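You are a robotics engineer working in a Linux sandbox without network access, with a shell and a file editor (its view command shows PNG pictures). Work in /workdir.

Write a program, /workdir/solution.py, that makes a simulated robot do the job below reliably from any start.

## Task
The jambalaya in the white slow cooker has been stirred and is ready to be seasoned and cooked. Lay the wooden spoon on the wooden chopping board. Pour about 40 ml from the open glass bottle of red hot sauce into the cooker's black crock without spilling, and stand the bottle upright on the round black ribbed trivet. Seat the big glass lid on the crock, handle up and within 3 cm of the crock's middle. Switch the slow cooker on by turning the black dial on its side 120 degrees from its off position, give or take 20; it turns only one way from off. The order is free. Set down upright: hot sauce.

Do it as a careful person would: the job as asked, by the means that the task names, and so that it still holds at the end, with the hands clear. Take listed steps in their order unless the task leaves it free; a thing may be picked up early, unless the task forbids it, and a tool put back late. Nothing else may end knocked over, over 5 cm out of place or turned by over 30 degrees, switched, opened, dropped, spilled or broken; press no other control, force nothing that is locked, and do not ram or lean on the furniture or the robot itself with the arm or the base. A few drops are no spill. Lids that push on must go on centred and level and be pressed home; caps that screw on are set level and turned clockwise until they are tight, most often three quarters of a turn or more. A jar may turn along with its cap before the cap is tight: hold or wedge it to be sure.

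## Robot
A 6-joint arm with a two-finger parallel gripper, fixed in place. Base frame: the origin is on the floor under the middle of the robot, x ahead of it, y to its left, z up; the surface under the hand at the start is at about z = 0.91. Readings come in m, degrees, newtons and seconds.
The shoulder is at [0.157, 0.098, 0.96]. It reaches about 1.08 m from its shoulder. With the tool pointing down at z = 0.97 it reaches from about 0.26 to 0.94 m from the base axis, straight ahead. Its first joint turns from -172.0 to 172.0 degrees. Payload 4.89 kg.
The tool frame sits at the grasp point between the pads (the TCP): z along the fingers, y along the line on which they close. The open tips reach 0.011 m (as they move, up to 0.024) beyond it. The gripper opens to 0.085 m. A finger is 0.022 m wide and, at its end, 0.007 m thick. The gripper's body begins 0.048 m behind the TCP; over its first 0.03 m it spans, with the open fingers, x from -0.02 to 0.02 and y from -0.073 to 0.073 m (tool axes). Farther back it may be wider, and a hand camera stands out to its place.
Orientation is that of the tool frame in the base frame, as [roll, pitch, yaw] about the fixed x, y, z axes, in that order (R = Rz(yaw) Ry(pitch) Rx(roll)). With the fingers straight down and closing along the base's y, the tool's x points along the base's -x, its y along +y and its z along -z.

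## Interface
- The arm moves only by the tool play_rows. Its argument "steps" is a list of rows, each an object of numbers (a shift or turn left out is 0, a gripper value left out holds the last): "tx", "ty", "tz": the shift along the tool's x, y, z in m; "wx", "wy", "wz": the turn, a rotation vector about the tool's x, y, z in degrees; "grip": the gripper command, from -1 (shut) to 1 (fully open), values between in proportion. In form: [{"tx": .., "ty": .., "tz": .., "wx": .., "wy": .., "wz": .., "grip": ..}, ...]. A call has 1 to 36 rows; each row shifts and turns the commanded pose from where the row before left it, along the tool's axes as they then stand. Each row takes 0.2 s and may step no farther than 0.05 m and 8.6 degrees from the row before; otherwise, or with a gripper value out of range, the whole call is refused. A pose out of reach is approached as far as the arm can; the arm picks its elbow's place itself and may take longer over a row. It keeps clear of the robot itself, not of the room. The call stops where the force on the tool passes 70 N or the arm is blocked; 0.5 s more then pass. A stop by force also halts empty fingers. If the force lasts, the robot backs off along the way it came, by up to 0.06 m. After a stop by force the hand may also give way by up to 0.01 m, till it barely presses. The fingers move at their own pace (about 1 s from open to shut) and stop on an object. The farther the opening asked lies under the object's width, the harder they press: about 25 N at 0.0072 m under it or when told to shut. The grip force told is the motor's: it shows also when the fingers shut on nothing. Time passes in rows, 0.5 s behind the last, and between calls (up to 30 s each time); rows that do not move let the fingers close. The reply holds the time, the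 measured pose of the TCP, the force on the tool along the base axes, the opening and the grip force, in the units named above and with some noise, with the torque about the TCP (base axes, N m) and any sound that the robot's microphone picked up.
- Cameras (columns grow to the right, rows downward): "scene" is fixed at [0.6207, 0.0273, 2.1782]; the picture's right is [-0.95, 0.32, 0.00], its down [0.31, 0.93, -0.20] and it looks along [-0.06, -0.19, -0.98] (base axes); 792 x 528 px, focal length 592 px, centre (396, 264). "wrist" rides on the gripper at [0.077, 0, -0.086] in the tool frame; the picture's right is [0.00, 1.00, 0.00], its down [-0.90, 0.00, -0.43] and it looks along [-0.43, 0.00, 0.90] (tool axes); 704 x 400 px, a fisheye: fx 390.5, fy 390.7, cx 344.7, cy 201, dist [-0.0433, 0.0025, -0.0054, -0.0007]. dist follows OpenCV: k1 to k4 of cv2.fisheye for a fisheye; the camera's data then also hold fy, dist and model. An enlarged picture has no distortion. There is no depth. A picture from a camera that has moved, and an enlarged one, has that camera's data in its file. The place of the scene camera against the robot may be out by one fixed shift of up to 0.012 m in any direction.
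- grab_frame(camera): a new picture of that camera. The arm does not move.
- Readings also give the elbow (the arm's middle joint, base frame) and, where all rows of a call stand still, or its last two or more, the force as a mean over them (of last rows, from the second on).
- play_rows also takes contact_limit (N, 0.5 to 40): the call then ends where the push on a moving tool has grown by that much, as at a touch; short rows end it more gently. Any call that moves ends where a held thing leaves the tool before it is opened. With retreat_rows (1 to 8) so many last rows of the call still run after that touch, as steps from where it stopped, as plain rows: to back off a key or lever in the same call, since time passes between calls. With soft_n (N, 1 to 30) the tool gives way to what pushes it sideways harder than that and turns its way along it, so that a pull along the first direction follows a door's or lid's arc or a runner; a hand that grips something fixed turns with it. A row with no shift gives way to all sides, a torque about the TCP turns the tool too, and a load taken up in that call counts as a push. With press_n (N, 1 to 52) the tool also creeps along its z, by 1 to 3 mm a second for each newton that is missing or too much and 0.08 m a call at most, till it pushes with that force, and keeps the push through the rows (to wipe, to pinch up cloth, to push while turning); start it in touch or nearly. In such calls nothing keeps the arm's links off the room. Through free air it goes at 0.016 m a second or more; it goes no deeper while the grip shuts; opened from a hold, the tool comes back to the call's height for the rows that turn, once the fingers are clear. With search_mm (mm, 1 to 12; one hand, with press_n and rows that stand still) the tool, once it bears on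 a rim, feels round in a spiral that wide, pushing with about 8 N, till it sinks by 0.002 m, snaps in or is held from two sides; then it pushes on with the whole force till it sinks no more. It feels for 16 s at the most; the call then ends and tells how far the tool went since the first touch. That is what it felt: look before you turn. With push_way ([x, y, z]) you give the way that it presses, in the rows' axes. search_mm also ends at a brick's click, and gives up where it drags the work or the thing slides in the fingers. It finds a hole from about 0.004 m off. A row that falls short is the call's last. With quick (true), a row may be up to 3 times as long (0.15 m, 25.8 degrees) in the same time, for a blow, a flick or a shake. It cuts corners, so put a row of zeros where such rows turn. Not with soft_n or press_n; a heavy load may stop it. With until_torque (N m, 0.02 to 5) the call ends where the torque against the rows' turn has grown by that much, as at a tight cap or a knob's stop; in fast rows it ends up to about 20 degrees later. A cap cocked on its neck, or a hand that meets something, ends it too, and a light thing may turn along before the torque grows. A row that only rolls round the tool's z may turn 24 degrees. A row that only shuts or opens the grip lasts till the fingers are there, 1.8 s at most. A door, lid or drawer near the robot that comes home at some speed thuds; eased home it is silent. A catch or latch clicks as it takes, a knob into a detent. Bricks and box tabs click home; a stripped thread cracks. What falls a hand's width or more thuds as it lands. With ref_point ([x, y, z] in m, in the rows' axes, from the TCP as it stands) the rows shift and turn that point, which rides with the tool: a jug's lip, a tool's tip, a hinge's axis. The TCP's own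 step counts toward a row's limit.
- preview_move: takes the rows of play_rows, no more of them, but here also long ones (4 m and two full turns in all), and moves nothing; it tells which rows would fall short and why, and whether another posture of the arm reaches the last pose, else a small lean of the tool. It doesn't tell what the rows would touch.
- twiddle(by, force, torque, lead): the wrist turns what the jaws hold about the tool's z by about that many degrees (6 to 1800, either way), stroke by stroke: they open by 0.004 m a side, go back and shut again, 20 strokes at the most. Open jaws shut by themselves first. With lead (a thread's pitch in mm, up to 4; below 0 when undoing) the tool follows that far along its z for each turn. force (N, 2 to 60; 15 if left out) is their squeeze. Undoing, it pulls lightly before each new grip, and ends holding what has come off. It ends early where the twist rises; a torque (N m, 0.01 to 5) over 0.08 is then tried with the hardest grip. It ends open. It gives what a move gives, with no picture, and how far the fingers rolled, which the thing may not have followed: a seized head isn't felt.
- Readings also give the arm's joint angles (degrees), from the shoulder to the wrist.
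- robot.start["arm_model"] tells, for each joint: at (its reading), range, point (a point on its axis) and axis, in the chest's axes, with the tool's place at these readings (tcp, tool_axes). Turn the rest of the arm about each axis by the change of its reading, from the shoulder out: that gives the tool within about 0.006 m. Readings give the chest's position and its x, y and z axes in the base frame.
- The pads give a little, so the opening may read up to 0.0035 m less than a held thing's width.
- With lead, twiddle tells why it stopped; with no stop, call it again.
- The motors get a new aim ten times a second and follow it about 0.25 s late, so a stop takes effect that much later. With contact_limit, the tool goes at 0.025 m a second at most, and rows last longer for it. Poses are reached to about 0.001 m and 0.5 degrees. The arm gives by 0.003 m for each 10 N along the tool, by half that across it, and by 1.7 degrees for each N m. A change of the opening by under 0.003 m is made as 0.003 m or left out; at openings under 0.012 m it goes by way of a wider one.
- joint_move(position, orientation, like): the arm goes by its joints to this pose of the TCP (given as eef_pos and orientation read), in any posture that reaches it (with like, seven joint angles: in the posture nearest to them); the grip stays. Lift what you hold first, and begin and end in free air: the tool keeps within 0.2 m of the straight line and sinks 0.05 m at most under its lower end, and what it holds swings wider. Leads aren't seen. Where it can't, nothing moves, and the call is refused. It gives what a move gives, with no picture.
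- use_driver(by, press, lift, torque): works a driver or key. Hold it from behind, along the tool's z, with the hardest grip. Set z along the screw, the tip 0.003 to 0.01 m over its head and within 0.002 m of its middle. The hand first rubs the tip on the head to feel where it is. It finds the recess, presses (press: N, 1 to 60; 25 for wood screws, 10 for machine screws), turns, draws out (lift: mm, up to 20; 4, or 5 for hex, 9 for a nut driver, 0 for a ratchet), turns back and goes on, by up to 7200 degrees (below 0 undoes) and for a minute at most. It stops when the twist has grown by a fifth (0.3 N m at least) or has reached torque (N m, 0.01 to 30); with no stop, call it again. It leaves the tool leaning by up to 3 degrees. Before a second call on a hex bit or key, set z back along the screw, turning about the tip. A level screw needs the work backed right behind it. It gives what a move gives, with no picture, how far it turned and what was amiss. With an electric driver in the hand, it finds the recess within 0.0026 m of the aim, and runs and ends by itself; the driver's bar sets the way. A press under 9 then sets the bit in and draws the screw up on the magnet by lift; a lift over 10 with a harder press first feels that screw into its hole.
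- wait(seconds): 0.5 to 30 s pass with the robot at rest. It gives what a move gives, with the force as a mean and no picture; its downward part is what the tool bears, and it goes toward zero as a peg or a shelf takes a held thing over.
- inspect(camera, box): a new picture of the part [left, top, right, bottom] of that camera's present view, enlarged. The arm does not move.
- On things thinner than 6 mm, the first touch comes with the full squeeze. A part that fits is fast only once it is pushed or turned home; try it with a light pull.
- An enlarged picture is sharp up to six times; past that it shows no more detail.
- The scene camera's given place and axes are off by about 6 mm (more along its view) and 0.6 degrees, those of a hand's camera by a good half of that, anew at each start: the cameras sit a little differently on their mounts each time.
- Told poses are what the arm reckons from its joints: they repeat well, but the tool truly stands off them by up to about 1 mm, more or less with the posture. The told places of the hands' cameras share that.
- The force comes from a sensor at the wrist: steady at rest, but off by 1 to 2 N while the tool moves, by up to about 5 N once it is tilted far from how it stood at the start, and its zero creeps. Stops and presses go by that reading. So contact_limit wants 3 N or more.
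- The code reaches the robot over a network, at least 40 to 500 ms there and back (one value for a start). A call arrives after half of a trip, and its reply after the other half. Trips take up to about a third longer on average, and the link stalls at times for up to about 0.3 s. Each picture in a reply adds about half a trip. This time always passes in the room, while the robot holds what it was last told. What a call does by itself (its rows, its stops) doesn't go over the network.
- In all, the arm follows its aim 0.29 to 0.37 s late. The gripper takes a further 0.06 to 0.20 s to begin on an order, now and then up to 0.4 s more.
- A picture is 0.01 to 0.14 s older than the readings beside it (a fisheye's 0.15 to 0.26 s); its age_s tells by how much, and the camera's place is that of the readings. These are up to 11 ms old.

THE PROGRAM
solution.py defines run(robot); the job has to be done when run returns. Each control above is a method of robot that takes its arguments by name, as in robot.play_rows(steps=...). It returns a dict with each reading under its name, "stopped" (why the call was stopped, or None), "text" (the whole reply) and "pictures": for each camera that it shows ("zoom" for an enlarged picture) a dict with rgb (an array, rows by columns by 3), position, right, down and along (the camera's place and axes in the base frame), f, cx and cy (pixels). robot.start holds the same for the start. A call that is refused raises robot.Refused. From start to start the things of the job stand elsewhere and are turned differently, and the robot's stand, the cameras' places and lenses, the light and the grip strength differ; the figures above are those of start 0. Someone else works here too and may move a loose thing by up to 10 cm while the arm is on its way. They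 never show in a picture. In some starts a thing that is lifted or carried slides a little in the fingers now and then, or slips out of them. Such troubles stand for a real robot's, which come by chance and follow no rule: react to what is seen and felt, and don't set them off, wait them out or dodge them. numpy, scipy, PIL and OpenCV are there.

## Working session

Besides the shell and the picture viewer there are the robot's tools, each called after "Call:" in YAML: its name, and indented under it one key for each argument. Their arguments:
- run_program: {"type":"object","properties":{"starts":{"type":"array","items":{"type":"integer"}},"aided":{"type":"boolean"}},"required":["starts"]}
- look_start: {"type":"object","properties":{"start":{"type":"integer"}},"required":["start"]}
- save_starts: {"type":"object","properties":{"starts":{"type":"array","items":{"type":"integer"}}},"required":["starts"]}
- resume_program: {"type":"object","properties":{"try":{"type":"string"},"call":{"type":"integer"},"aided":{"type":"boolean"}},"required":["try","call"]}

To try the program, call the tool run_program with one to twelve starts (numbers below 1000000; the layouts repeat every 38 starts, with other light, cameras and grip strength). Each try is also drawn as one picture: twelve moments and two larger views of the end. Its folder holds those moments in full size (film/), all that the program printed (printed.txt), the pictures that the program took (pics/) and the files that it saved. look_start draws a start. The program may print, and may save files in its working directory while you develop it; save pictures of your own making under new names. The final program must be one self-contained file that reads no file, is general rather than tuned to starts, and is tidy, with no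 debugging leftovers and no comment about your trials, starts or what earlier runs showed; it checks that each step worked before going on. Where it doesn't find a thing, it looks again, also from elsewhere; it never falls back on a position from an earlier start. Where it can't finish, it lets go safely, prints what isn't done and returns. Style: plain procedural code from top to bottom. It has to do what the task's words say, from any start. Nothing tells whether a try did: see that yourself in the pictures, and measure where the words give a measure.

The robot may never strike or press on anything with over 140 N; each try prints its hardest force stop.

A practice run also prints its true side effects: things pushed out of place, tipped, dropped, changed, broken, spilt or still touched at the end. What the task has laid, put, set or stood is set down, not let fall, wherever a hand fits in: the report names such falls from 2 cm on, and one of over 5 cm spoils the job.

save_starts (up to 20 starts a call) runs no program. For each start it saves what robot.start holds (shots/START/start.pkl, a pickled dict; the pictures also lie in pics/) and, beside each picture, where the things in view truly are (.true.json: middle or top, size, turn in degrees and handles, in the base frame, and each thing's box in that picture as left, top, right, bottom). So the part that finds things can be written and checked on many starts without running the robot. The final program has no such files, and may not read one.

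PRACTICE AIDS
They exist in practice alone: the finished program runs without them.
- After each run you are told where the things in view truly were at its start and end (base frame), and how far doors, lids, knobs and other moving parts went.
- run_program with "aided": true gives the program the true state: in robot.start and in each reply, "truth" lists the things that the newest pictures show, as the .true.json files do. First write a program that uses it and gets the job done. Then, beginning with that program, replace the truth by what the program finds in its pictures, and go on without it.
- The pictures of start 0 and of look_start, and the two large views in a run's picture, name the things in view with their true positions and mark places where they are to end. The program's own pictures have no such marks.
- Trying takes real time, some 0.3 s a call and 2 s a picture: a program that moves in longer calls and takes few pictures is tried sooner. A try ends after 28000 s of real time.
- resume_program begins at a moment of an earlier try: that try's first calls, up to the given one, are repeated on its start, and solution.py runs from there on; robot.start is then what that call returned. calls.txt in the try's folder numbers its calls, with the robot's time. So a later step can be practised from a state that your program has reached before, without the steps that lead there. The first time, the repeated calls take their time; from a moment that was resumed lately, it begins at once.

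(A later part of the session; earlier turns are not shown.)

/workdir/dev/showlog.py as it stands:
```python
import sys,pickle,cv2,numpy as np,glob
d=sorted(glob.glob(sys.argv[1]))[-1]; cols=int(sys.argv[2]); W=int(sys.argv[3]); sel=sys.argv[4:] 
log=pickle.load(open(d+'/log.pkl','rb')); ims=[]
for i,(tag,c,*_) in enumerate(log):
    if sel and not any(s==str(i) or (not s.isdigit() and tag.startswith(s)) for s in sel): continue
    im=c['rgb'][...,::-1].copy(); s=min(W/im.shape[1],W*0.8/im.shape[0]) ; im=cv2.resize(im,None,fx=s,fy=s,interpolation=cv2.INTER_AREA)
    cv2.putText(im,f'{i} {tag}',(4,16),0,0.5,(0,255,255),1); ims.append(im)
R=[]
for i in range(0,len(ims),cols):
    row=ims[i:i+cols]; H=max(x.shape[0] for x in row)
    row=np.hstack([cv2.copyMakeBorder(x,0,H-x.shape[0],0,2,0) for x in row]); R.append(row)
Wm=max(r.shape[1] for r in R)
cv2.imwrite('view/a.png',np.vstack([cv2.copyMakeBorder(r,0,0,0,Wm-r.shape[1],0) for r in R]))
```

Call:
run_program:
  starts: [1,2,5,22]
  aided: true

```text
start 1: the program ran to its end; ended at 251 s after 159 calls; force stops 1, the hardest at 73 N; side effects: hot sauce tipped; spilled 40 ml or g; something was spilt; picture: runs/014_start1/film.png
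truly, at the start (base frame, m): bamboo spoon middle [0.73, -0.25, 1.113], turned 165.0 degrees; chopping board top [0.45, -0.64, 0.92], turned -93.0 degrees; hot sauce bottle middle [0.445, -0.39, 1.001], turned 111.0 degrees; stoneware crock middle [0.75, -0.25, 1.043], turned 161.0 degrees; trivet top [0.401, -0.196, 0.928], turned 7.0 degrees; glass lid middle [0.391, 0.131, 0.949], turned 176.0 degrees; crock rim top [0.75, -0.25, 1.097], turned -90.0 degrees; heat dial middle [0.793, -0.124, 0.978], turned to 0.0 degrees (shut 0.0, open 180.0)
truly, at the end (base frame, m): bamboo spoon middle [0.451, -0.641, 0.925], turned 87.0 degrees; chopping board top [0.45, -0.64, 0.92], turned -93.0 degrees; hot sauce bottle middle [0.388, -0.208, 0.951], turned 118.0 degrees; stoneware crock middle [0.75, -0.25, 1.043], turned 161.0 degrees; trivet top [0.401, -0.196, 0.928], turned 7.0 degrees; glass lid middle [0.75, -0.251, 1.136], turned 160.0 degrees; crock rim top [0.75, -0.25, 1.097], turned -90.0 degrees; heat dial middle [0.794, -0.124, 0.978], turned to 120.6 degrees (shut 0.0, open 180.0); slow cooker middle [0.75, -0.25, 0.998], turned 161.0 degrees; peeled shrimp middle [0.701, 0.169, 0.921], turned 30.0 degrees; peeled shrimp middle [0.662, 0.185, 0.921], turned -102.0 degrees; shrimp dish middle [0.705, 0.225, 0.932], turned -90.0 degrees
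truly, parts that move: heat dial turns from 0 (shut) to 180 (open) degrees: 0 at the start, 0 to 121.7 on the way, 120.6 at the end; kitchen timer's dial turns from 0 (shut) to 355 (open) degrees: 0 at the start, 0 to 0 on the way, 0 at the end; top island drawer unit drawer slides from 0 (shut) to 475 (open) mm: 0 at the start, 0 to 0 on the way, 0 at the end; second island drawer unit drawer slides from 0 (shut) to 475 (open) mm: 0 at the start, 0 to 0 on the way, 0 at the end
, -1.1, -2.2] 0.0244 32.4 
    [-2.04, -2.01, -1.99, -1.99, -2.0, -2.01]
tilt 75 77 110.7 [ 0.6704 -0.1708  1.2016] [1.9, -0.8, -2.2] 0.0244 32.7 
tilt 0 80 117.9 [ 0.7353 -0.236   1.3046] [2.1, -0.1, -0.3] 0.0239 32.3 
   !! call 82 t=125.2 bottle SLID in hand [-0.0064  0.0009  0.0096] tilt 4
   !! call 88 t=130.9 bottle SLID in hand [-0.0032  0.0011  0.001 ] tilt 34
bottle down 90 132.2 [ 0.4    -0.2003  1.0605] [3.5, 0.1, 1.6] 0.0228 33.1 stopped in row 3: the force on the tool changed by as much as was asked; the commanded pos
[ 0.4008611  -0.19624639  1.0157    ]
   !! call 91 t=136.5 play_rows bottle MOVED [ 0.415 -0.194  1.013] -> [ 0.388 -0.208  0.951] yaw 129.0 118.0 tilt 90 held False False tcp [ 0.3486 -0.2256  1.0158] dist 0.074
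at lid 104 154.1 [0.3906 0.1312 0.9839] [0.9, 0.3, 0.4] 0.0601 0.1 
closed lid 105 156.2 [0.3905 0.1312 0.984 ] [-0.6, 0.4, 1.8] 0.0125 32.9 
lifted 107 160.4 [0.3917 0.1313 1.0636] [1.7, 0.4, -5.4] 0.0125 32.6 
[ 1.49  0.09 -6.37]
   !! call 110 t=171.5 lid SLID in hand [ 0.0019 -0.0002  0.0071] tilt 1
lid down 116 178.6 [ 0.7499 -0.2499  1.1777] [1.3, 0.3, -2.3] 0.0127 32.3 stopped in row 10: the force on the tool changed by as much as was asked; the commanded po
[ 0.74957622 -0.24966772  1.171     ]
[26] [array([  1.,  58.,  31.,  53., 148., 131.]), array([ -2.,  53.,  49.,  70., 150., 125.]), array([ -2.,  48.,  60.,  86., 154., 131.]), array([ -1.,  46.,  69., 103., 158., 135.])] [np.float64(0.021), np.float64(0.017), np.float64(0.015), np.float64(0.009)]
at dial 131 200.2 [ 0.7993 -0.1063  0.984 ] [0.1, -0.2, -1.8] 0.0601 0.0 
closed 133 203.5 [ 0.7993 -0.106   0.9837] [-1.6, 0.7, -0.8] 0.0448 31.9 
[-0.26  0.38  0.32] [-0.24, 0.04, 0.42]
turned 135 207.6 [ 0.7963 -0.1052  0.9829] [0.7, -0.6, -1.4] 0.0448 32.1 
[0.03, 0.03, -0.15]
30.5
closed 139 214.5 [ 0.7993 -0.1057  0.9837] [-4.4, 3.1, -0.9] 0.0444 32.1 
[-4.04  2.81  1.36] [-0.2, 0.09, 0.29]
   .. call 140 heard click
turned 141 218.5 [ 0.7965 -0.1049  0.983 ] [-3.9, 2.0, -2.0] 0.0444 32.7 
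[-0.31, 0.12, -0.03]
61.0
closed 147 227.6 [ 0.7993 -0.1059  0.9843] [-3.7, 2.0, -1.9] 0.044 32.3 
[-3.83  1.81  0.89] [-0.37, 0.2, -0.22]
turned 149 231.7 [ 0.7962 -0.1049  0.9833] [-7.4, 2.7, -1.2] 0.044 32.2 
[-0.21, 0.1, -0.06]
91.3
closed 153 239.5 [ 0.7994 -0.1062  0.9838] [-6.1, 2.6, -2.7] 0.044 32.6 
[-6.25  2.82  0.41] [-0.37, 0.22, -0.33]
   .. call 154 heard click
turned 155 243.5 [ 0.7962 -0.1053  0.9829] [-7.9, 1.3, -0.7] 0.044 32.9 
[-0.26, 0.2, -0.42]
120.6

start 2: the program ran to its end; ended at 238 s after 158 calls; force stops 0; side effects: none; picture: runs/014_start2/film.png
truly, at the start (base frame, m): bamboo spoon middle [0.73, -0.25, 1.113], turned 165.0 degrees; chopping board top [0.45, -0.64, 0.92], turned -93.0 degrees; hot sauce bottle middle [0.458, -0.345, 1.001], turned -116.0 degrees; stoneware crock middle [0.75, -0.25, 1.043], turned 161.0 degrees; trivet top [0.42, -0.197, 0.928], turned -10.0 degrees; glass lid middle [0.47, 0.057, 0.949], turned 0.0 degrees; crock rim top [0.75, -0.25, 1.097], turned -90.0 degrees; heat dial middle [0.793, -0.124, 0.978], turned to 0.0 degrees (shut 0.0, open 180.0); trivet middle [0.42, -0.197, 0.919], turned -10.0 degrees
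truly, at the end (base frame, m): bamboo spoon middle [0.45, -0.639, 0.925], turned 87.0 degrees; chopping board top [0.45, -0.64, 0.92], turned -93.0 degrees; hot sauce bottle middle [0.421, -0.197, 1.019], turned -104.0 degrees; stoneware crock middle [0.75, -0.25, 1.043], turned 161.0 degrees; trivet top [0.42, -0.197, 0.928], turned -10.0 degrees; glass lid middle [0.75, -0.25, 1.136], turned -20.0 degrees; crock rim top [0.75, -0.25, 1.097], turned -90.0 degrees; heat dial middle [0.793, -0.124, 0.978], turned to 120.2 degrees (shut 0.0, open 180.0); slow cooker middle [0.75, -0.25, 0.998], turned 161.0 degrees; peeled shrimp middle [0.701, 0.169, 0.921], turned 30.0 degrees; peeled shrimp middle [0.749, 0.191, 0.921], turned 45.0 degrees; peeled shrimp middle [0.662, 0.185, 0.921], turned -102.0 degrees; shrimp dish middle [0.705, 0.225, 0.932], turned -90.0 degrees; peeled shrimp middle [0.707, 0.228, 0.921], turned -19.0 degrees; peeled shrimp middle [0.649, 0.238, 0.921], turned -88.0 degrees; lid middle [1.21, 0.08, 1.004], turned -90.0 degrees
truly, parts that move: heat dial turns from 0 (shut) to 180 (open) degrees: 0 at the start, 0 to 122.7 on the way, 120.2 at the end; top island drawer unit drawer slides from 0 (shut) to 475 (open) mm: 0 at the start, 0 to 0 on the way, 0 at the end; kitchen timer's dial turns from 0 (shut) to 355 (open) degrees: 0 at the start, 0 to 0 on the way, 0 at the end; second island drawer unit drawer slides from 0 (shut) to 475 (open) mm: 0 at the start, 0 to 0 on the way, 0 at the end
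dir 65.0
tilt 60 48 73.1 [ 0.6781 -0.1791  1.224 ] [-1.5, 2.2, -4.4] 0.0441 29.7 
tilt 72 51 75.9 [ 0.6714 -0.1729  1.2047] [-0.7, 1.9, -4.8] 0.0441 29.3 
tilt 78 54 78.3 [ 0.6706 -0.1716  1.1996] [-0.7, 2.3, -4.7] 0.0441 29.7 
    [-4.74, -4.71, -4.67]
tilt 82 60 85.2 [ 0.6702 -0.17    1.1967] [-1.2, 2.5, -4.4] 0.0441 30.1 
    [-4.66, -4.64, -4.67, -4.67, -4.66]
tilt 86 68 95.1 [ 0.6693 -0.1699  1.1976] [-0.7, 2.4, -5.0] 0.0441 29.7 
    [-4.82, -4.75, -4.67, -4.69, -4.72, -4.7]
tilt 75 77 107.1 [ 0.6708 -0.1721  1.2024] [-0.9, 1.9, -5.0] 0.0441 29.5 
tilt 0 80 114.1 [ 0.7354 -0.236   1.3052] [-2.3, 2.6, -3.5] 0.0441 29.4 
bottle down 90 128.2 [ 0.4207 -0.1971  1.017 ] [-2.7, 3.1, -0.8] 0.0441 29.1 stopped in row 8: the force on the tool changed by as much as was asked; the commanded pos
[ 0.41974839 -0.19725825  1.0169    ]
at lid 104 149.7 [0.4698 0.0568 0.9848] [-1.4, 0.9, 0.1] 0.0601 0.1 
closed lid 105 151.6 [0.4695 0.0569 0.9849] [-0.9, 1.0, 0.1] 0.0124 30.1 
lifted 107 155.4 [0.4695 0.057  1.0643] [-1.5, 0.9, -6.5] 0.0124 29.6 
[ 0.96 -0.18 -7.69]
lid down 115 171.0 [ 0.7499 -0.2501  1.172 ] [-2.0, 1.1, -1.8] 0.0124 30.5 stopped in row 12: the force on the tool changed by as much as was asked; the commanded po
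[ 0.74949508 -0.24992887  1.1719    ]
[26] [array([  1.,  58.,  31.,  53., 148., 131.]), array([ -2.,  53.,  49.,  70., 150., 125.]), array([ -2.,  48.,  60.,  86., 154., 131.]), array([ -1.,  46.,  69., 103., 158., 135.])] [np.float64(0.021), np.float64(0.017), np.float64(0.015), np.float64(0.009)]
at dial 130 191.6 [ 0.7997 -0.1059  0.9832] [-1.4, 2.0, 2.9] 0.0601 0.0 
closed 132 194.3 [ 0.7996 -0.1055  0.9833] [-1.6, 2.1, 3.1] 0.0443 29.0 
[-0.02  0.36  0.46] [0.24, -0.19, 0.1]
turned 134 198.2 [ 0.7971 -0.1045  0.9825] [-2.0, 5.8, 3.7] 0.0443 29.5 
[0.46, -0.18, 0.36]
30.3
closed 138 204.8 [ 0.7996 -0.1064  0.9837] [-1.0, 1.8, 3.5] 0.0443 29.5 
[0.03 0.09 0.71] [0.36, -0.23, -0.09]
   .. call 139 heard click
turned 140 208.8 [ 0.7969 -0.1051  0.9828] [0.7, -0.5, 4.2] 0.0443 29.6 
[0.53, -0.27, 0.46]
60.1
closed 146 217.0 [ 0.7997 -0.1058  0.985 ] [2.2, 1.5, 3.3] 0.0441 29.5 
[3.3  0.73 1.12] [0.39, -0.35, 0.99]
turned 148 220.9 [ 0.7964 -0.1048  0.9842] [-0.9, 2.9, 8.6] 0.0441 29.3 
[0.38, -0.17, 0.23]
90.9
closed 152 228.5 [ 0.7994 -0.1061  0.9828] [1.9, 2.2, 4.2] 0.0441 29.3 
[3.23 0.82 2.02] [0.21, -0.23, 0.01]
   .. call 153 heard click
turned 154 232.4 [ 0.7969 -0.1052  0.9824] [3.9, 1.8, 3.5] 0.0441 29.6 
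[0.44, -0.24, 0.72]
120.2

start 5: the program ran to its end; ended at 312 s after 159 calls; force stops 0; side effects: none; picture: runs/014_start5/film.png
truly, at the start (base frame, m): bamboo spoon middle [0.78, -0.3, 1.113], turned 165.0 degrees; chopping board top [0.5, -0.69, 0.92], turned -93.0 degrees; hot sauce bottle middle [0.402, -0.42, 1.001], turned 68.0 degrees; stoneware crock middle [0.8, -0.3, 1.043], turned 161.0 degrees; trivet top [0.433, -0.219, 0.928], turned -175.0 degrees; glass lid middle [0.469, 0.062, 0.949], turned 169.0 degrees; crock rim top [0.8, -0.3, 1.097], turned -90.0 degrees; heat dial middle [0.843, -0.174, 0.978], turned to 0.0 degrees (shut 0.0, open 180.0)
truly, at the end (base frame, m): bamboo spoon middle [0.501, -0.679, 0.925], turned 87.0 degrees; chopping board top [0.5, -0.69, 0.92], turned -93.0 degrees; hot sauce bottle middle [0.434, -0.219, 1.019], turned 78.0 degrees; stoneware crock middle [0.8, -0.3, 1.043], turned 161.0 degrees; trivet top [0.433, -0.219, 0.928], turned -175.0 degrees; glass lid middle [0.8, -0.3, 1.136], turned 158.0 degrees; crock rim top [0.8, -0.3, 1.097], turned -90.0 degrees; heat dial middle [0.844, -0.174, 0.978], turned to 119.2 degrees (shut 0.0, open 180.0); slow cooker middle [0.8, -0.3, 0.998], turned 161.0 degrees; peeled shrimp middle [0.799, 0.141, 0.921], turned 45.0 degrees; peeled shrimp middle [0.81, 0.184, 0.921], turned 126.0 degrees; shrimp dish middle [0.755, 0.175, 0.932], turned -90.0 degrees; peeled shrimp middle [0.757, 0.178, 0.921], turned -19.0 degrees; peeled shrimp middle [0.699, 0.188, 0.921], turned -88.0 degrees; peeled shrimp middle [0.78, 0.224, 0.921], turned 156.0 degrees; peeled shrimp middle [0.734, 0.226, 0.921], turned -131.0 degrees
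truly, parts that move: heat dial turns from 0 (shut) to 180 (open) degrees: 0 at the start, 0 to 119.2 on the way, 119.2 at the end; kitchen timer's dial turns from 0 (shut) to 355 (open) degrees: 0 at the start, 0 to 0 on the way, 0 at the end; top island drawer unit drawer slides from 0 (shut) to 475 (open) mm: 0 at the start, 0 to 0 on the way, 0 at the end; second island drawer unit drawer slides from 0 (shut) to 475 (open) mm: 0 at the start, 0 to 0 on the way, 0 at the end
.0
tilt 60 48 93.3 [ 0.7373 -0.2195  1.2231] [-3.3, 1.9, -2.9] 0.0444 42.0 
tilt 72 51 97.5 [ 0.7318 -0.2137  1.2043] [-3.2, 1.6, -2.0] 0.0444 41.6 
tilt 78 54 101.3 [ 0.7308 -0.2107  1.1986] [-4.2, 2.2, -1.4] 0.0444 41.6 
    [-1.31, -1.29, -1.3]
tilt 82 60 110.7 [ 0.7303 -0.2102  1.1968] [-3.5, 2.8, -2.1] 0.0444 41.8 
    [-2.15, -2.14, -2.15, -2.14, -2.16]
tilt 86 68 124.0 [ 0.729  -0.2093  1.1968] [-4.0, 2.6, -1.9] 0.0444 41.5 
    [-1.77, -1.7, -1.68, -1.63, -1.65, -1.64]
tilt 75 77 139.6 [ 0.7314 -0.2118  1.2014] [-3.8, 1.4, -1.9] 0.0444 41.7 
tilt 0 80 148.0 [ 0.7867 -0.2853  1.3048] [-2.2, -0.3, -1.6] 0.0444 41.6 
bottle down 90 166.9 [ 0.4336 -0.2196  1.0163] [-1.5, -0.4, 0.3] 0.0444 41.0 stopped in row 8: the force on the tool changed by as much as was asked; the commanded pos
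[ 0.43320712 -0.21957193  1.016     ]
at lid 104 195.1 [0.4687 0.0623 0.9838] [-1.5, 0.3, 0.0] 0.0605 0.2 
closed lid 105 197.6 [0.4687 0.0623 0.9838] [-0.4, -0.1, 0.0] 0.0123 42.9 
lifted 107 202.4 [0.4696 0.0621 1.0634] [0.0, -0.3, -5.8] 0.0123 42.4 
[ 1.73 -0.52 -6.74]
lid down 116 223.7 [ 0.7996 -0.2992  1.171 ] [-0.6, -0.8, -2.6] 0.0123 42.4 stopped in row 13: the force on the tool changed by as much as was asked; the commanded po
[ 0.79976194 -0.29964882  1.1708    ]
[20] [array([ -2.,  61.,  28.,  63., 152., 130.]), array([ -5.,  57.,  44.,  82., 154., 122.]), array([ -5.,  53.,  56., 102., 157., 125.]), array([ -4.,  52.,  64., 122., 161., 127.])] [np.float64(0.016), np.float64(0.018), np.float64(0.014), np.float64(0.011)]
at dial 131 250.7 [ 0.8487 -0.1547  0.984 ] [-1.9, -0.1, 3.5] 0.0601 0.0 
closed 133 255.2 [ 0.8488 -0.1546  0.9839] [0.0, -0.3, 4.1] 0.0436 41.8 
[0.72 0.25 1.58] [0.5, -0.24, 0.21]
turned 135 260.2 [ 0.8459 -0.1535  0.9824] [7.6, 2.0, 3.8] 0.0436 41.5 
[0.33, -0.12, 0.88]
29.7
closed 139 268.7 [ 0.848  -0.1578  0.9835] [-3.8, 1.1, 5.8] 0.0449 41.5 
[0.65 0.39 1.26] [0.36, -0.23, -0.44]
   .. call 140 heard click
turned 141 273.7 [ 0.8452 -0.156   0.9823] [-3.5, -2.1, 5.0] 0.0449 41.7 
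[0.54, -0.13, 0.12]
59.0
closed 147 284.3 [ 0.849  -0.1537  0.9841] [-2.7, 1.0, 3.7] 0.044 41.9 
[-3.95  2.29  0.81] [0.43, -0.24, 0.46]
turned 149 289.2 [ 0.8462 -0.1524  0.9826] [1.8, 6.6, 3.0] 0.044 41.6 
[0.44, -0.08, 0.2]
89.6
closed 153 298.1 [ 0.8478 -0.1585  0.9834] [0.9, -1.0, 3.1] 0.0451 41.5 
[0.13 0.35 1.13] [0.35, -0.21, 0.19]
   .. call 154 heard click
turned 155 303.2 [ 0.8455 -0.1578  0.9822] [-6.7, -4.6, 3.6] 0.0451 41.7 
[0.61, -0.17, 0.13]
119.2

start 22: the program ran to its end; ended at 224 s after 127 calls; force stops 0; side effects: none; picture: runs/014_start22/film.png
truly, at the start (base frame, m): bamboo spoon middle [0.657, 0.375, 1.113], turned -150.0 degrees; chopping board top [0.735, -0.099, 0.92], turned -48.0 degrees; hot sauce bottle middle [0.547, 0.067, 1.001], turned -175.0 degrees; stoneware crock middle [0.672, 0.389, 1.043], turned -154.0 degrees; trivet top [0.32, 0.239, 0.928], turned 78.0 degrees; glass lid middle [0.112, 0.474, 0.949], turned -179.0 degrees; crock rim top [0.672, 0.389, 1.097], turned -45.0 degrees; heat dial middle [0.613, 0.509, 0.978], turned to 0.0 degrees (shut 0.0, open 180.0)
truly, at the end (base frame, m): bamboo spoon middle [0.736, -0.099, 0.925], turned 132.0 degrees; chopping board top [0.735, -0.099, 0.92], turned -48.0 degrees; hot sauce bottle middle [0.32, 0.239, 1.019], turned -140.0 degrees; stoneware crock middle [0.672, 0.389, 1.043], turned -154.0 degrees; trivet top [0.32, 0.239, 0.928], turned 78.0 degrees; glass lid middle [0.672, 0.388, 1.136], turned -148.0 degrees; crock rim top [0.672, 0.389, 1.097], turned -45.0 degrees; heat dial middle [0.613, 0.509, 0.978], turned to 0.0 degrees (shut 0.0, open 180.0); slow cooker middle [0.672, 0.389, 0.998], turned -154.0 degrees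; peeled shrimp middle [0.359, 0.7, 0.921], turned 90.0 degrees; shrimp dish middle [0.304, 0.693, 0.932], turned -45.0 degrees; peeled shrimp middle [0.303, 0.697, 0.921], turned 26.0 degrees; peeled shrimp middle [0.336, 0.738, 0.921], turned 171.0 degrees; peeled shrimp middle [0.287, 0.745, 0.921], turned -159.0 degrees; peeled shrimp middle [0.253, 0.714, 0.921], turned -86.0 degrees; trivet middle [0.32, 0.239, 0.919], turned 78.0 degrees
truly, parts that move: heat dial turns from 0 (shut) to 180 (open) degrees: 0 at the start, 0 to 0 on the way, 0 at the end; kitchen timer's dial turns from 0 (shut) to 355 (open) degrees: 0 at the start, 0 to 0 on the way, 0 at the end; top island drawer unit drawer slides from 0 (shut) to 475 (open) mm: 0 at the start, 0 to 0 on the way, 0 at the end; second island drawer unit drawer slides from 0 (shut) to 475 (open) mm: 0 at the start, 0 to 0 on the way, 0 at the end
   !! call 9 t=16.3 play_rows trivet MOVED [0.32  0.239 0.928] -> [0.32  0.239 0.919] yaw 78.0 78.0 tilt 0 held False False tcp [0.6385 0.3658 1.1276] dist 0.397
at spoon 10 16.3 [0.6385 0.3658 1.1276] [0.4, 0.4, -0.4] 0.0605 0.2 
closed spoon 11 18.5 [0.6385 0.3657 1.1272] [0.4, 0.2, 0.0] 0.0256 33.6 
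lifted 12 21.0 [0.6391 0.3662 1.1963] [0.3, -0.2, -1.4] 0.0256 34.0 
   !! call 21 t=39.0 board SLID in hand [ 0.0005  0.0003 -0.0193] tilt None
spoon down 22 39.0 [ 0.7214 -0.0828  0.9443] [0.7, 0.6, 0.8] 0.0256 33.9 stopped in row 10: the force on the tool changed by as much as was asked; the commanded po
[ 0.72107871 -0.08304576  0.9382    ]
   !! call 22 t=40.7 play_rows spoon MOVED [ 0.736 -0.099  0.93 ] -> [ 0.736 -0.099  0.925] yaw 132.0 132.0 tilt 0 held True False tcp [ 0.7214 -0.0828  0.9443] dist 0.026
at bottle 38 64.5 [0.5463 0.067  0.9973] [-1.6, -4.0, -0.5] 0.0848 0.2 
closed bottle 39 66.8 [0.5465 0.0673 0.9974] [-1.5, -3.8, -0.9] 0.0456 33.2 
lifted 40 69.3 [0.5474 0.0676 1.077 ] [-1.2, -3.0, -3.4] 0.0456 33.7 
pour dir 65.0
tilt 60 48 85.7 [0.57   0.3762 1.2245] [1.3, 0.7, -4.0] 0.0456 33.1 
tilt 72 51 89.3 [0.5616 0.3742 1.2053] [1.9, 0.5, -4.1] 0.0456 32.8 
tilt 78 54 92.5 [0.5597 0.3746 1.1997] [2.0, 0.6, -4.0] 0.0456 33.1 
    [-4.03, -4.06, -4.1]
tilt 82 60 100.9 [0.558 0.374 1.198] [1.7, 0.7, -3.9] 0.0456 32.7 
    [-3.81, -3.8, -3.79, -3.77, -3.76]
tilt 86 68 112.9 [0.5575 0.3749 1.1978] [2.1, 0.4, -3.7] 0.0456 32.9 
    [-3.61, -3.57, -3.54, -3.55, -3.53, -3.56]
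tilt 75 77 127.1 [0.5602 0.3736 1.2021] [1.3, 1.1, -4.6] 0.0456 33.5 
tilt 0 80 134.9 [0.6514 0.386  1.3053] [-0.4, -1.5, -4.0] 0.0456 32.6 
bottle down 90 151.3 [0.3199 0.2388 1.0158] [0.3, -0.9, -0.8] 0.0456 32.7 stopped in row 8: the force on the tool changed by as much as was asked; the commanded pos
[0.31941821 0.238961   1.0154    ]
at lid 104 177.4 [0.112  0.474  0.9838] [-1.0, -1.5, 0.7] 0.0601 0.0 
closed lid 105 179.5 [0.112  0.4739 0.9838] [-1.5, -2.8, 1.8] 0.0124 34.0 
lifted 107 184.1 [0.1121 0.4739 1.0642] [-0.4, -1.3, -5.6] 0.0124 33.5 
[ 0.49  0.83 -6.58]
lid down 116 205.2 [0.6725 0.3889 1.1709] [-0.9, -2.4, -1.9] 0.0124 33.0 stopped in row 12: the force on the tool changed by as much as was asked; the commanded po
[0.67205114 0.38891407 1.1708    ]
FAILED do_dial the arm has no room there
FAILED do_dial the arm has no room there
```

```bash
cd /workdir; head -30 runs/014_start1/printed.txt; python dev/showlog.py 'runs/014_start1' 5 380 7 8 9 10 11 12 13 14 15 16 17 18 19 20 21 22 23 24 25 26; python - <<'E'
import pickle,numpy as np
from scipy.spatial.transform import Rotation
C=pickle.load(open('runs/014_start1/calls.pkl','rb'))
for n,name,now,T in C[36:94]:
    t=T['bottle']; tcp=np.array(now['eef_pos']); R=Rotation.from_euler('xyz',now['orientation'],degrees=True).as_matrix()
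    print(n,name,now['time_s'],now['opening'],now['gripper_force'],(R.T@(np.array(t['centre'])-tcp)).round(4),t['tilt'],t['yaw'])
E
```

```text
   !! call 4 t=6.8 play_rows trivet MOVED [ 0.401 -0.196  0.928] -> [ 0.401 -0.196  0.919] yaw 7.0 7.0 tilt 0 held False False tcp [ 0.7115 -0.245   1.2167] dist 0.427
at spoon 10 15.3 [ 0.7105 -0.2448  1.127 ] [0.4, 0.6, 0.0] 0.0603 0.1 
closed spoon 11 17.1 [ 0.7105 -0.2448  1.1272] [0.0, 0.6, 0.7] 0.0256 32.9 
lifted 12 19.4 [ 0.71   -0.2454  1.1963] [0.2, 0.4, 0.0] 0.0256 32.3 
   !! call 21 t=34.9 board SLID in hand [ 0.0003  0.0004 -0.018 ] tilt None
spoon down 22 34.9 [ 0.4511 -0.6203  0.9445] [0.3, 0.0, 0.8] 0.0252 32.5 stopped in row 9: the force on the tool changed by as much as was asked; the commanded pos
[ 0.45201024 -0.61963707  0.9372    ]
   !! call 22 t=36.5 play_rows spoon MOVED [ 0.45  -0.641  0.931] -> [ 0.451 -0.641  0.925] yaw 87.0 87.0 tilt 0 held True False tcp [ 0.4511 -0.6203  0.9445] dist 0.025
at bottle 38 56.8 [ 0.4448 -0.3905  0.9976] [2.4, -0.8, 0.5] 0.0848 0.0 
closed bottle 39 58.8 [ 0.4448 -0.3902  0.9977] [2.9, -0.5, 0.1] 0.0452 32.4 
   !! call 39 t=60.5 bottle SLID in hand [0.0462 0.0002 0.0256] tilt 0
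lifted 40 60.5 [ 0.4448 -0.3899  1.0515] [3.0, -0.6, -0.4] 0.0248 8.4 stopped in row 7: the held thing left the tool; the commanded pose is now the measured one
pour dir 65.0
tilt 60 48 75.3 [ 0.6775 -0.1778  1.223 ] [2.7, -0.5, -1.9] 0.0244 33.1 
tilt 72 51 78.3 [ 0.671  -0.1723  1.205 ] [2.6, -0.5, -0.8] 0.0244 32.4 
tilt 78 54 80.9 [ 0.6697 -0.1703  1.1985] [2.7, -0.1, -2.0] 0.0244 33.0 
    [-1.91, -1.89, -1.87]
tilt 82 60 88.0 [ 0.6688 -0.1688  1.1971] [2.5, -1.0, -2.1] 0.0244 32.5 
    [-2.09, -2.11, -2.07, -2.1, -2.06]
tilt 86 68 98.4 [ 0.669  -0.1691  1.1971] [2.3, -1.1, -2.2] 0.0244 32.4 
    [-2.04, -2.01, -1.99, -1.99, -2.0, -2.01]
tilt 75 77 110.7 [ 0.6704 -0.1708  1.2016] [1.9, -0.8, -2.2] 0.0244 32.7 
tilt 0 80 117.9 [ 0.7353 -0.236   1.3046] [2.1, -0.1, -0.3] 0.0239 32.3 
   !! call 82 t=125.2 bottle SLID in hand [-0.0064  0.0009  0.0096] tilt 4
   !! call 88 t=130.9 bottle SLID in hand [-0.0032  0.0011  0.001 ] tilt 34
bottle down 90 132.2 [ 0.4    -0.2003  1.0605] [3.5, 0.1, 1.6] 0.0228 33.1 stopped in row 3: the force on the tool changed by as much as was asked; the commanded pos
[ 0.4008611  -0.19624639  1.0157    ]
   !! call 91 t=136.5 play_rows bottle MOVED [ 0.415 -0.194  1.013] -> [ 0.388 -0.208  0.951] yaw 129.0 118.0 tilt 90 held False False tcp [ 0.3486 -0.2256  1.0158] dist 0.074
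at lid 104 154.1 [0.3906 0.1312 0.9839] [0.9, 0.3, 0.4] 0.0601 0.1 
closed lid 105 156.2 [0.3905 0.1312 0.984 ] [-0.6, 0.4, 1.8] 0.0125 32.9 
36 play_rows 54.0 0.0848 0.1 [-0.0269 -0.0003  0.0417] 0 111.0
37 play_rows 56.8 0.0848 0.0 [-0.0031  0.0004 -0.0014] 0 111.0
38 play_rows 58.8 0.0452 32.4 [-0.003   0.0001 -0.0014] 0 111.0
39 play_rows 60.5 0.0248 8.4 [0.0432 0.0004 0.0241] 0 119.0
40 wait 61.6 0.0248 32.6 [0.0431 0.0004 0.0242] 0 120.0
41 grab_frame 61.6 0.0248 32.6 [0.0431 0.0004 0.0242] 0 120.0
42 play_rows 67.9 0.0248 33.5 [ 0.0435 -0.0003  0.0249] 0 145.0
43 wait 69.0 0.0248 33.1 [ 0.0434 -0.0005  0.0249] 0 145.0
44 grab_frame 69.0 0.0248 33.1 [ 0.0434 -0.0005  0.0249] 0 145.0
45 wait 70.2 0.0248 32.9 [ 0.0434 -0.0005  0.0249] 0 145.0
46 inspect 70.2 0.0248 32.9 [ 0.0434 -0.0005  0.0249] 0 145.0
47 play_rows 75.3 0.0244 33.1 [ 0.0447 -0.0014  0.0247] 57 157.0
48 wait 76.4 0.0244 32.4 [ 0.0445 -0.0015  0.0248] 57 157.0
49 inspect 76.4 0.0244 32.4 [ 0.0445 -0.0015  0.0248] 57 157.0
50 play_rows 78.3 0.0244 32.4 [ 0.044  -0.0013  0.0249] 69 164.0
51 wait 79.4 0.0244 33.1 [ 0.0439 -0.0013  0.0248] 69 164.0
52 inspect 79.4 0.0244 33.1 [ 0.0439 -0.0013  0.0248] 69 164.0
53 play_rows 80.9 0.0244 33.0 [ 0.0444 -0.0009  0.0246] 75 175.0
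54 wait 82.5 0.0244 32.6 [ 0.0438 -0.0013  0.0251] 75 175.0
55 wait 84.0 0.0244 32.9 [ 0.0438 -0.0013  0.0251] 75 175.0
56 wait 85.7 0.0244 33.0 [ 0.0438 -0.0013  0.0251] 75 175.0
57 wait 86.8 0.0244 32.4 [ 0.0438 -0.0013  0.0251] 75 175.0
58 inspect 86.8 0.0244 32.4 [ 0.0438 -0.0013  0.0251] 75 175.0
59 play_rows 88.0 0.0244 32.5 [ 0.0441 -0.0009  0.0247] 79 -178.0
60 wait 89.6 0.0244 33.0 [ 0.0441 -0.0008  0.0249] 79 -178.0
61 wait 91.2 0.0244 32.2 [ 0.0441 -0.0008  0.0249] 79 -178.0
62 wait 92.8 0.0244 32.8 [ 0.0441 -0.0008  0.0249] 79 -178.0
63 wait 94.4 0.0244 33.1 [ 0.0441 -0.0008  0.0249] 79 -178.0
64 wait 96.0 0.0244 32.9 [ 0.0441 -0.0008  0.0249] 79 -178.0
65 wait 97.1 0.0244 32.3 [ 0.0441 -0.0008  0.0249] 79 -178.0
66 inspect 97.1 0.0244 32.3 [ 0.0441 -0.0008  0.0249] 79 -178.0
67 play_rows 98.4 0.0244 32.4 [ 0.044  -0.0013  0.0248] 83 -166.0
68 wait 100.0 0.0244 32.9 [ 0.044  -0.0012  0.0248] 83 -166.0
69 wait 101.6 0.0244 32.5 [ 0.044  -0.0012  0.0248] 83 -166.0
70 wait 103.2 0.0244 33.1 [ 0.044  -0.0012  0.0248] 83 -166.0
71 wait 104.7 0.0244 33.0 [ 0.044  -0.0012  0.0248] 83 -166.0
72 wait 106.3 0.0244 32.7 [ 0.044  -0.0012  0.0248] 83 -166.0
73 wait 107.9 0.0244 32.8 [ 0.044  -0.0012  0.0248] 83 -166.0
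74 wait 109.0 0.0244 33.0 [ 0.044  -0.0012  0.0248] 83 -166.0
75 inspect 109.0 0.0244 33.0 [ 0.044  -0.0012  0.0248] 83 -166.0
76 play_rows 110.7 0.0244 32.7 [ 0.0446 -0.0016  0.0249] 72 169.0
77 wait 111.8 0.0244 33.3 [ 0.0445 -0.0007  0.0249] 72 169.0
78 inspect 111.8 0.0244 33.3 [ 0.0445 -0.0007  0.0249] 72 169.0
79 play_rows 117.9 0.0239 32.3 [ 0.0451 -0.0006  0.0251] 1 146.0
80 wait 119.0 0.0239 32.2 [ 0.0448 -0.0008  0.0254] 2 146.0
81 inspect 119.0 0.0239 32.2 [ 0.0448 -0.0008  0.0254] 2 146.0
82 play_rows 125.2 0.0216 32.4 [0.0385 0.0001 0.035 ] 4 130.0
83 wait 126.3 0.0216 33.2 [0.0385 0.0003 0.0344] 4 130.0
84 grab_frame 126.3 0.0216 33.2 [0.0385 0.0003 0.0344] 4 130.0
85 wait 127.5 0.0216 32.1 [0.0385 0.0003 0.0344] 4 130.0
86 grab_frame 127.5 0.0216 32.1 [0.0385 0.0003 0.0344] 4 130.0
87 play_rows 129.8 0.0216 33.0 [ 0.0367 -0.0004  0.0368] 28 131.0
88 play_rows 130.9 0.0228 32.6 [0.0335 0.0007 0.0378] 34 130.0
89 play_rows 132.2 0.0228 33.1 [0.0332 0.0006 0.0373] 33 130.0
90 play_rows 134.1 0.0848 0.0 [ 0.0346 -0.0005  0.0367] 34 129.0
91 play_rows 136.5 0.0848 0.1 [ 0.0347 -0.0044  0.0696] 90 118.0
92 play_rows 137.8 0.0848 0.0 [ 0.0387 -0.0037  0.1415] 90 118.0
93 wait 138.9 0.0848 0.1 [ 0.039  -0.0039  0.1411] 90 118.0
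```

View /workdir/view/a.png

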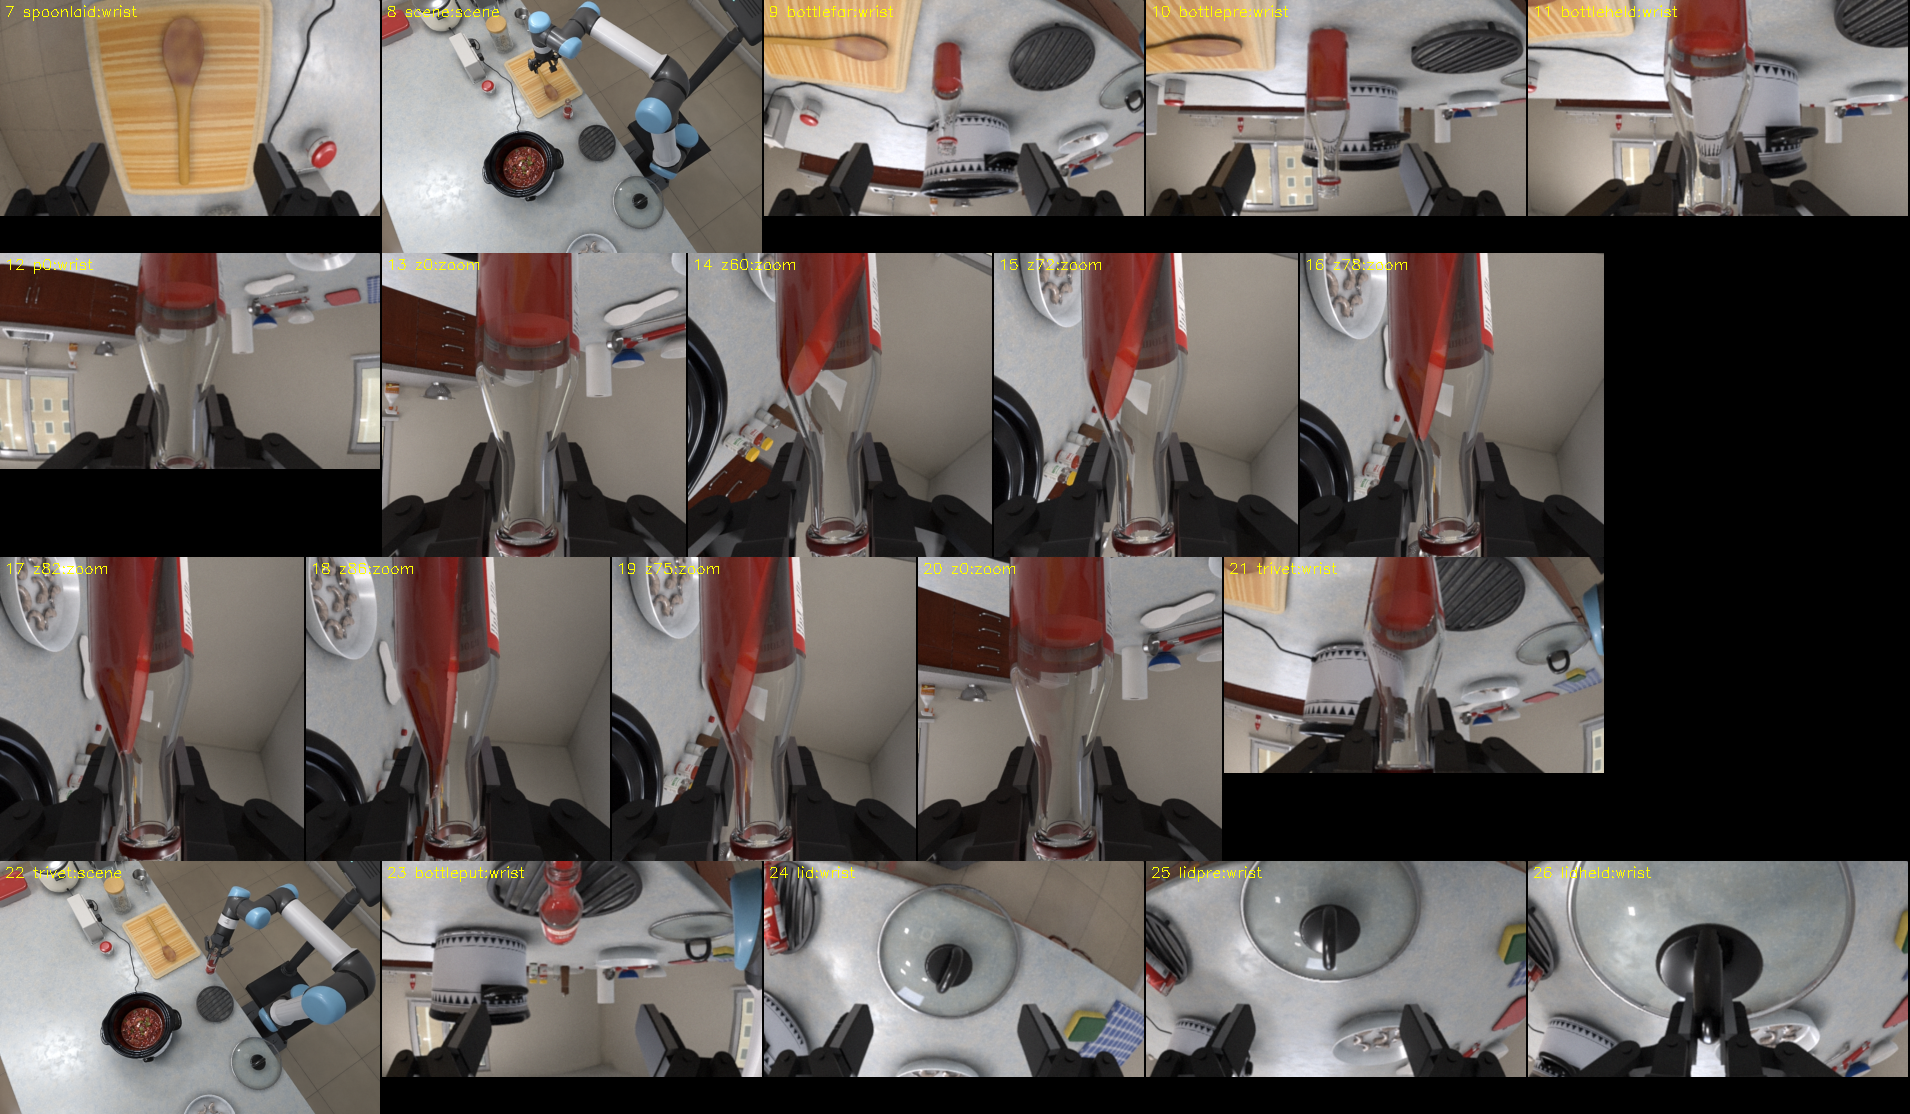

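```bash
cd /workdir && cat > dev/sheet2.py <<'E'
import sys,pickle,cv2,numpy as np,glob
# usage: sheet2.py 'glob' width tag1 tag2 ...   (rows = tags, columns = runs)
ds=sorted(sum([glob.glob(g) for g in sys.argv[1].split(',')],[])); W=int(sys.argv[2]); tags=sys.argv[3:]
cols=[]
for d in ds:
    log=pickle.load(open(d+'/log.pkl','rb')); col=[]
    for t in tags:
        e=[x for x in log if x[0].startswith(t)]
        H=W if t.startswith('z') else int(W*400/704)
        im=cv2.resize(e[0][1]['rgb'][...,::-1],(W,H),interpolation=cv2.INTER_AREA) if e else np.zeros((H,W,3),np.uint8)
        im=im.copy(); cv2.putText(im,d.split('start')[-1]+' '+t,(4,16),0,0.5,(0,255,255),1); col.append(im)
    cols.append(np.vstack(col))
cv2.imwrite('view/a.png',np.hstack(cols))
E
python dev/sheet2.py 'runs/014*' 440 crock: board:w bottlefar bottlepre bottleheld trivet:w lid: lidover lidput
```

```text
(no output)
```

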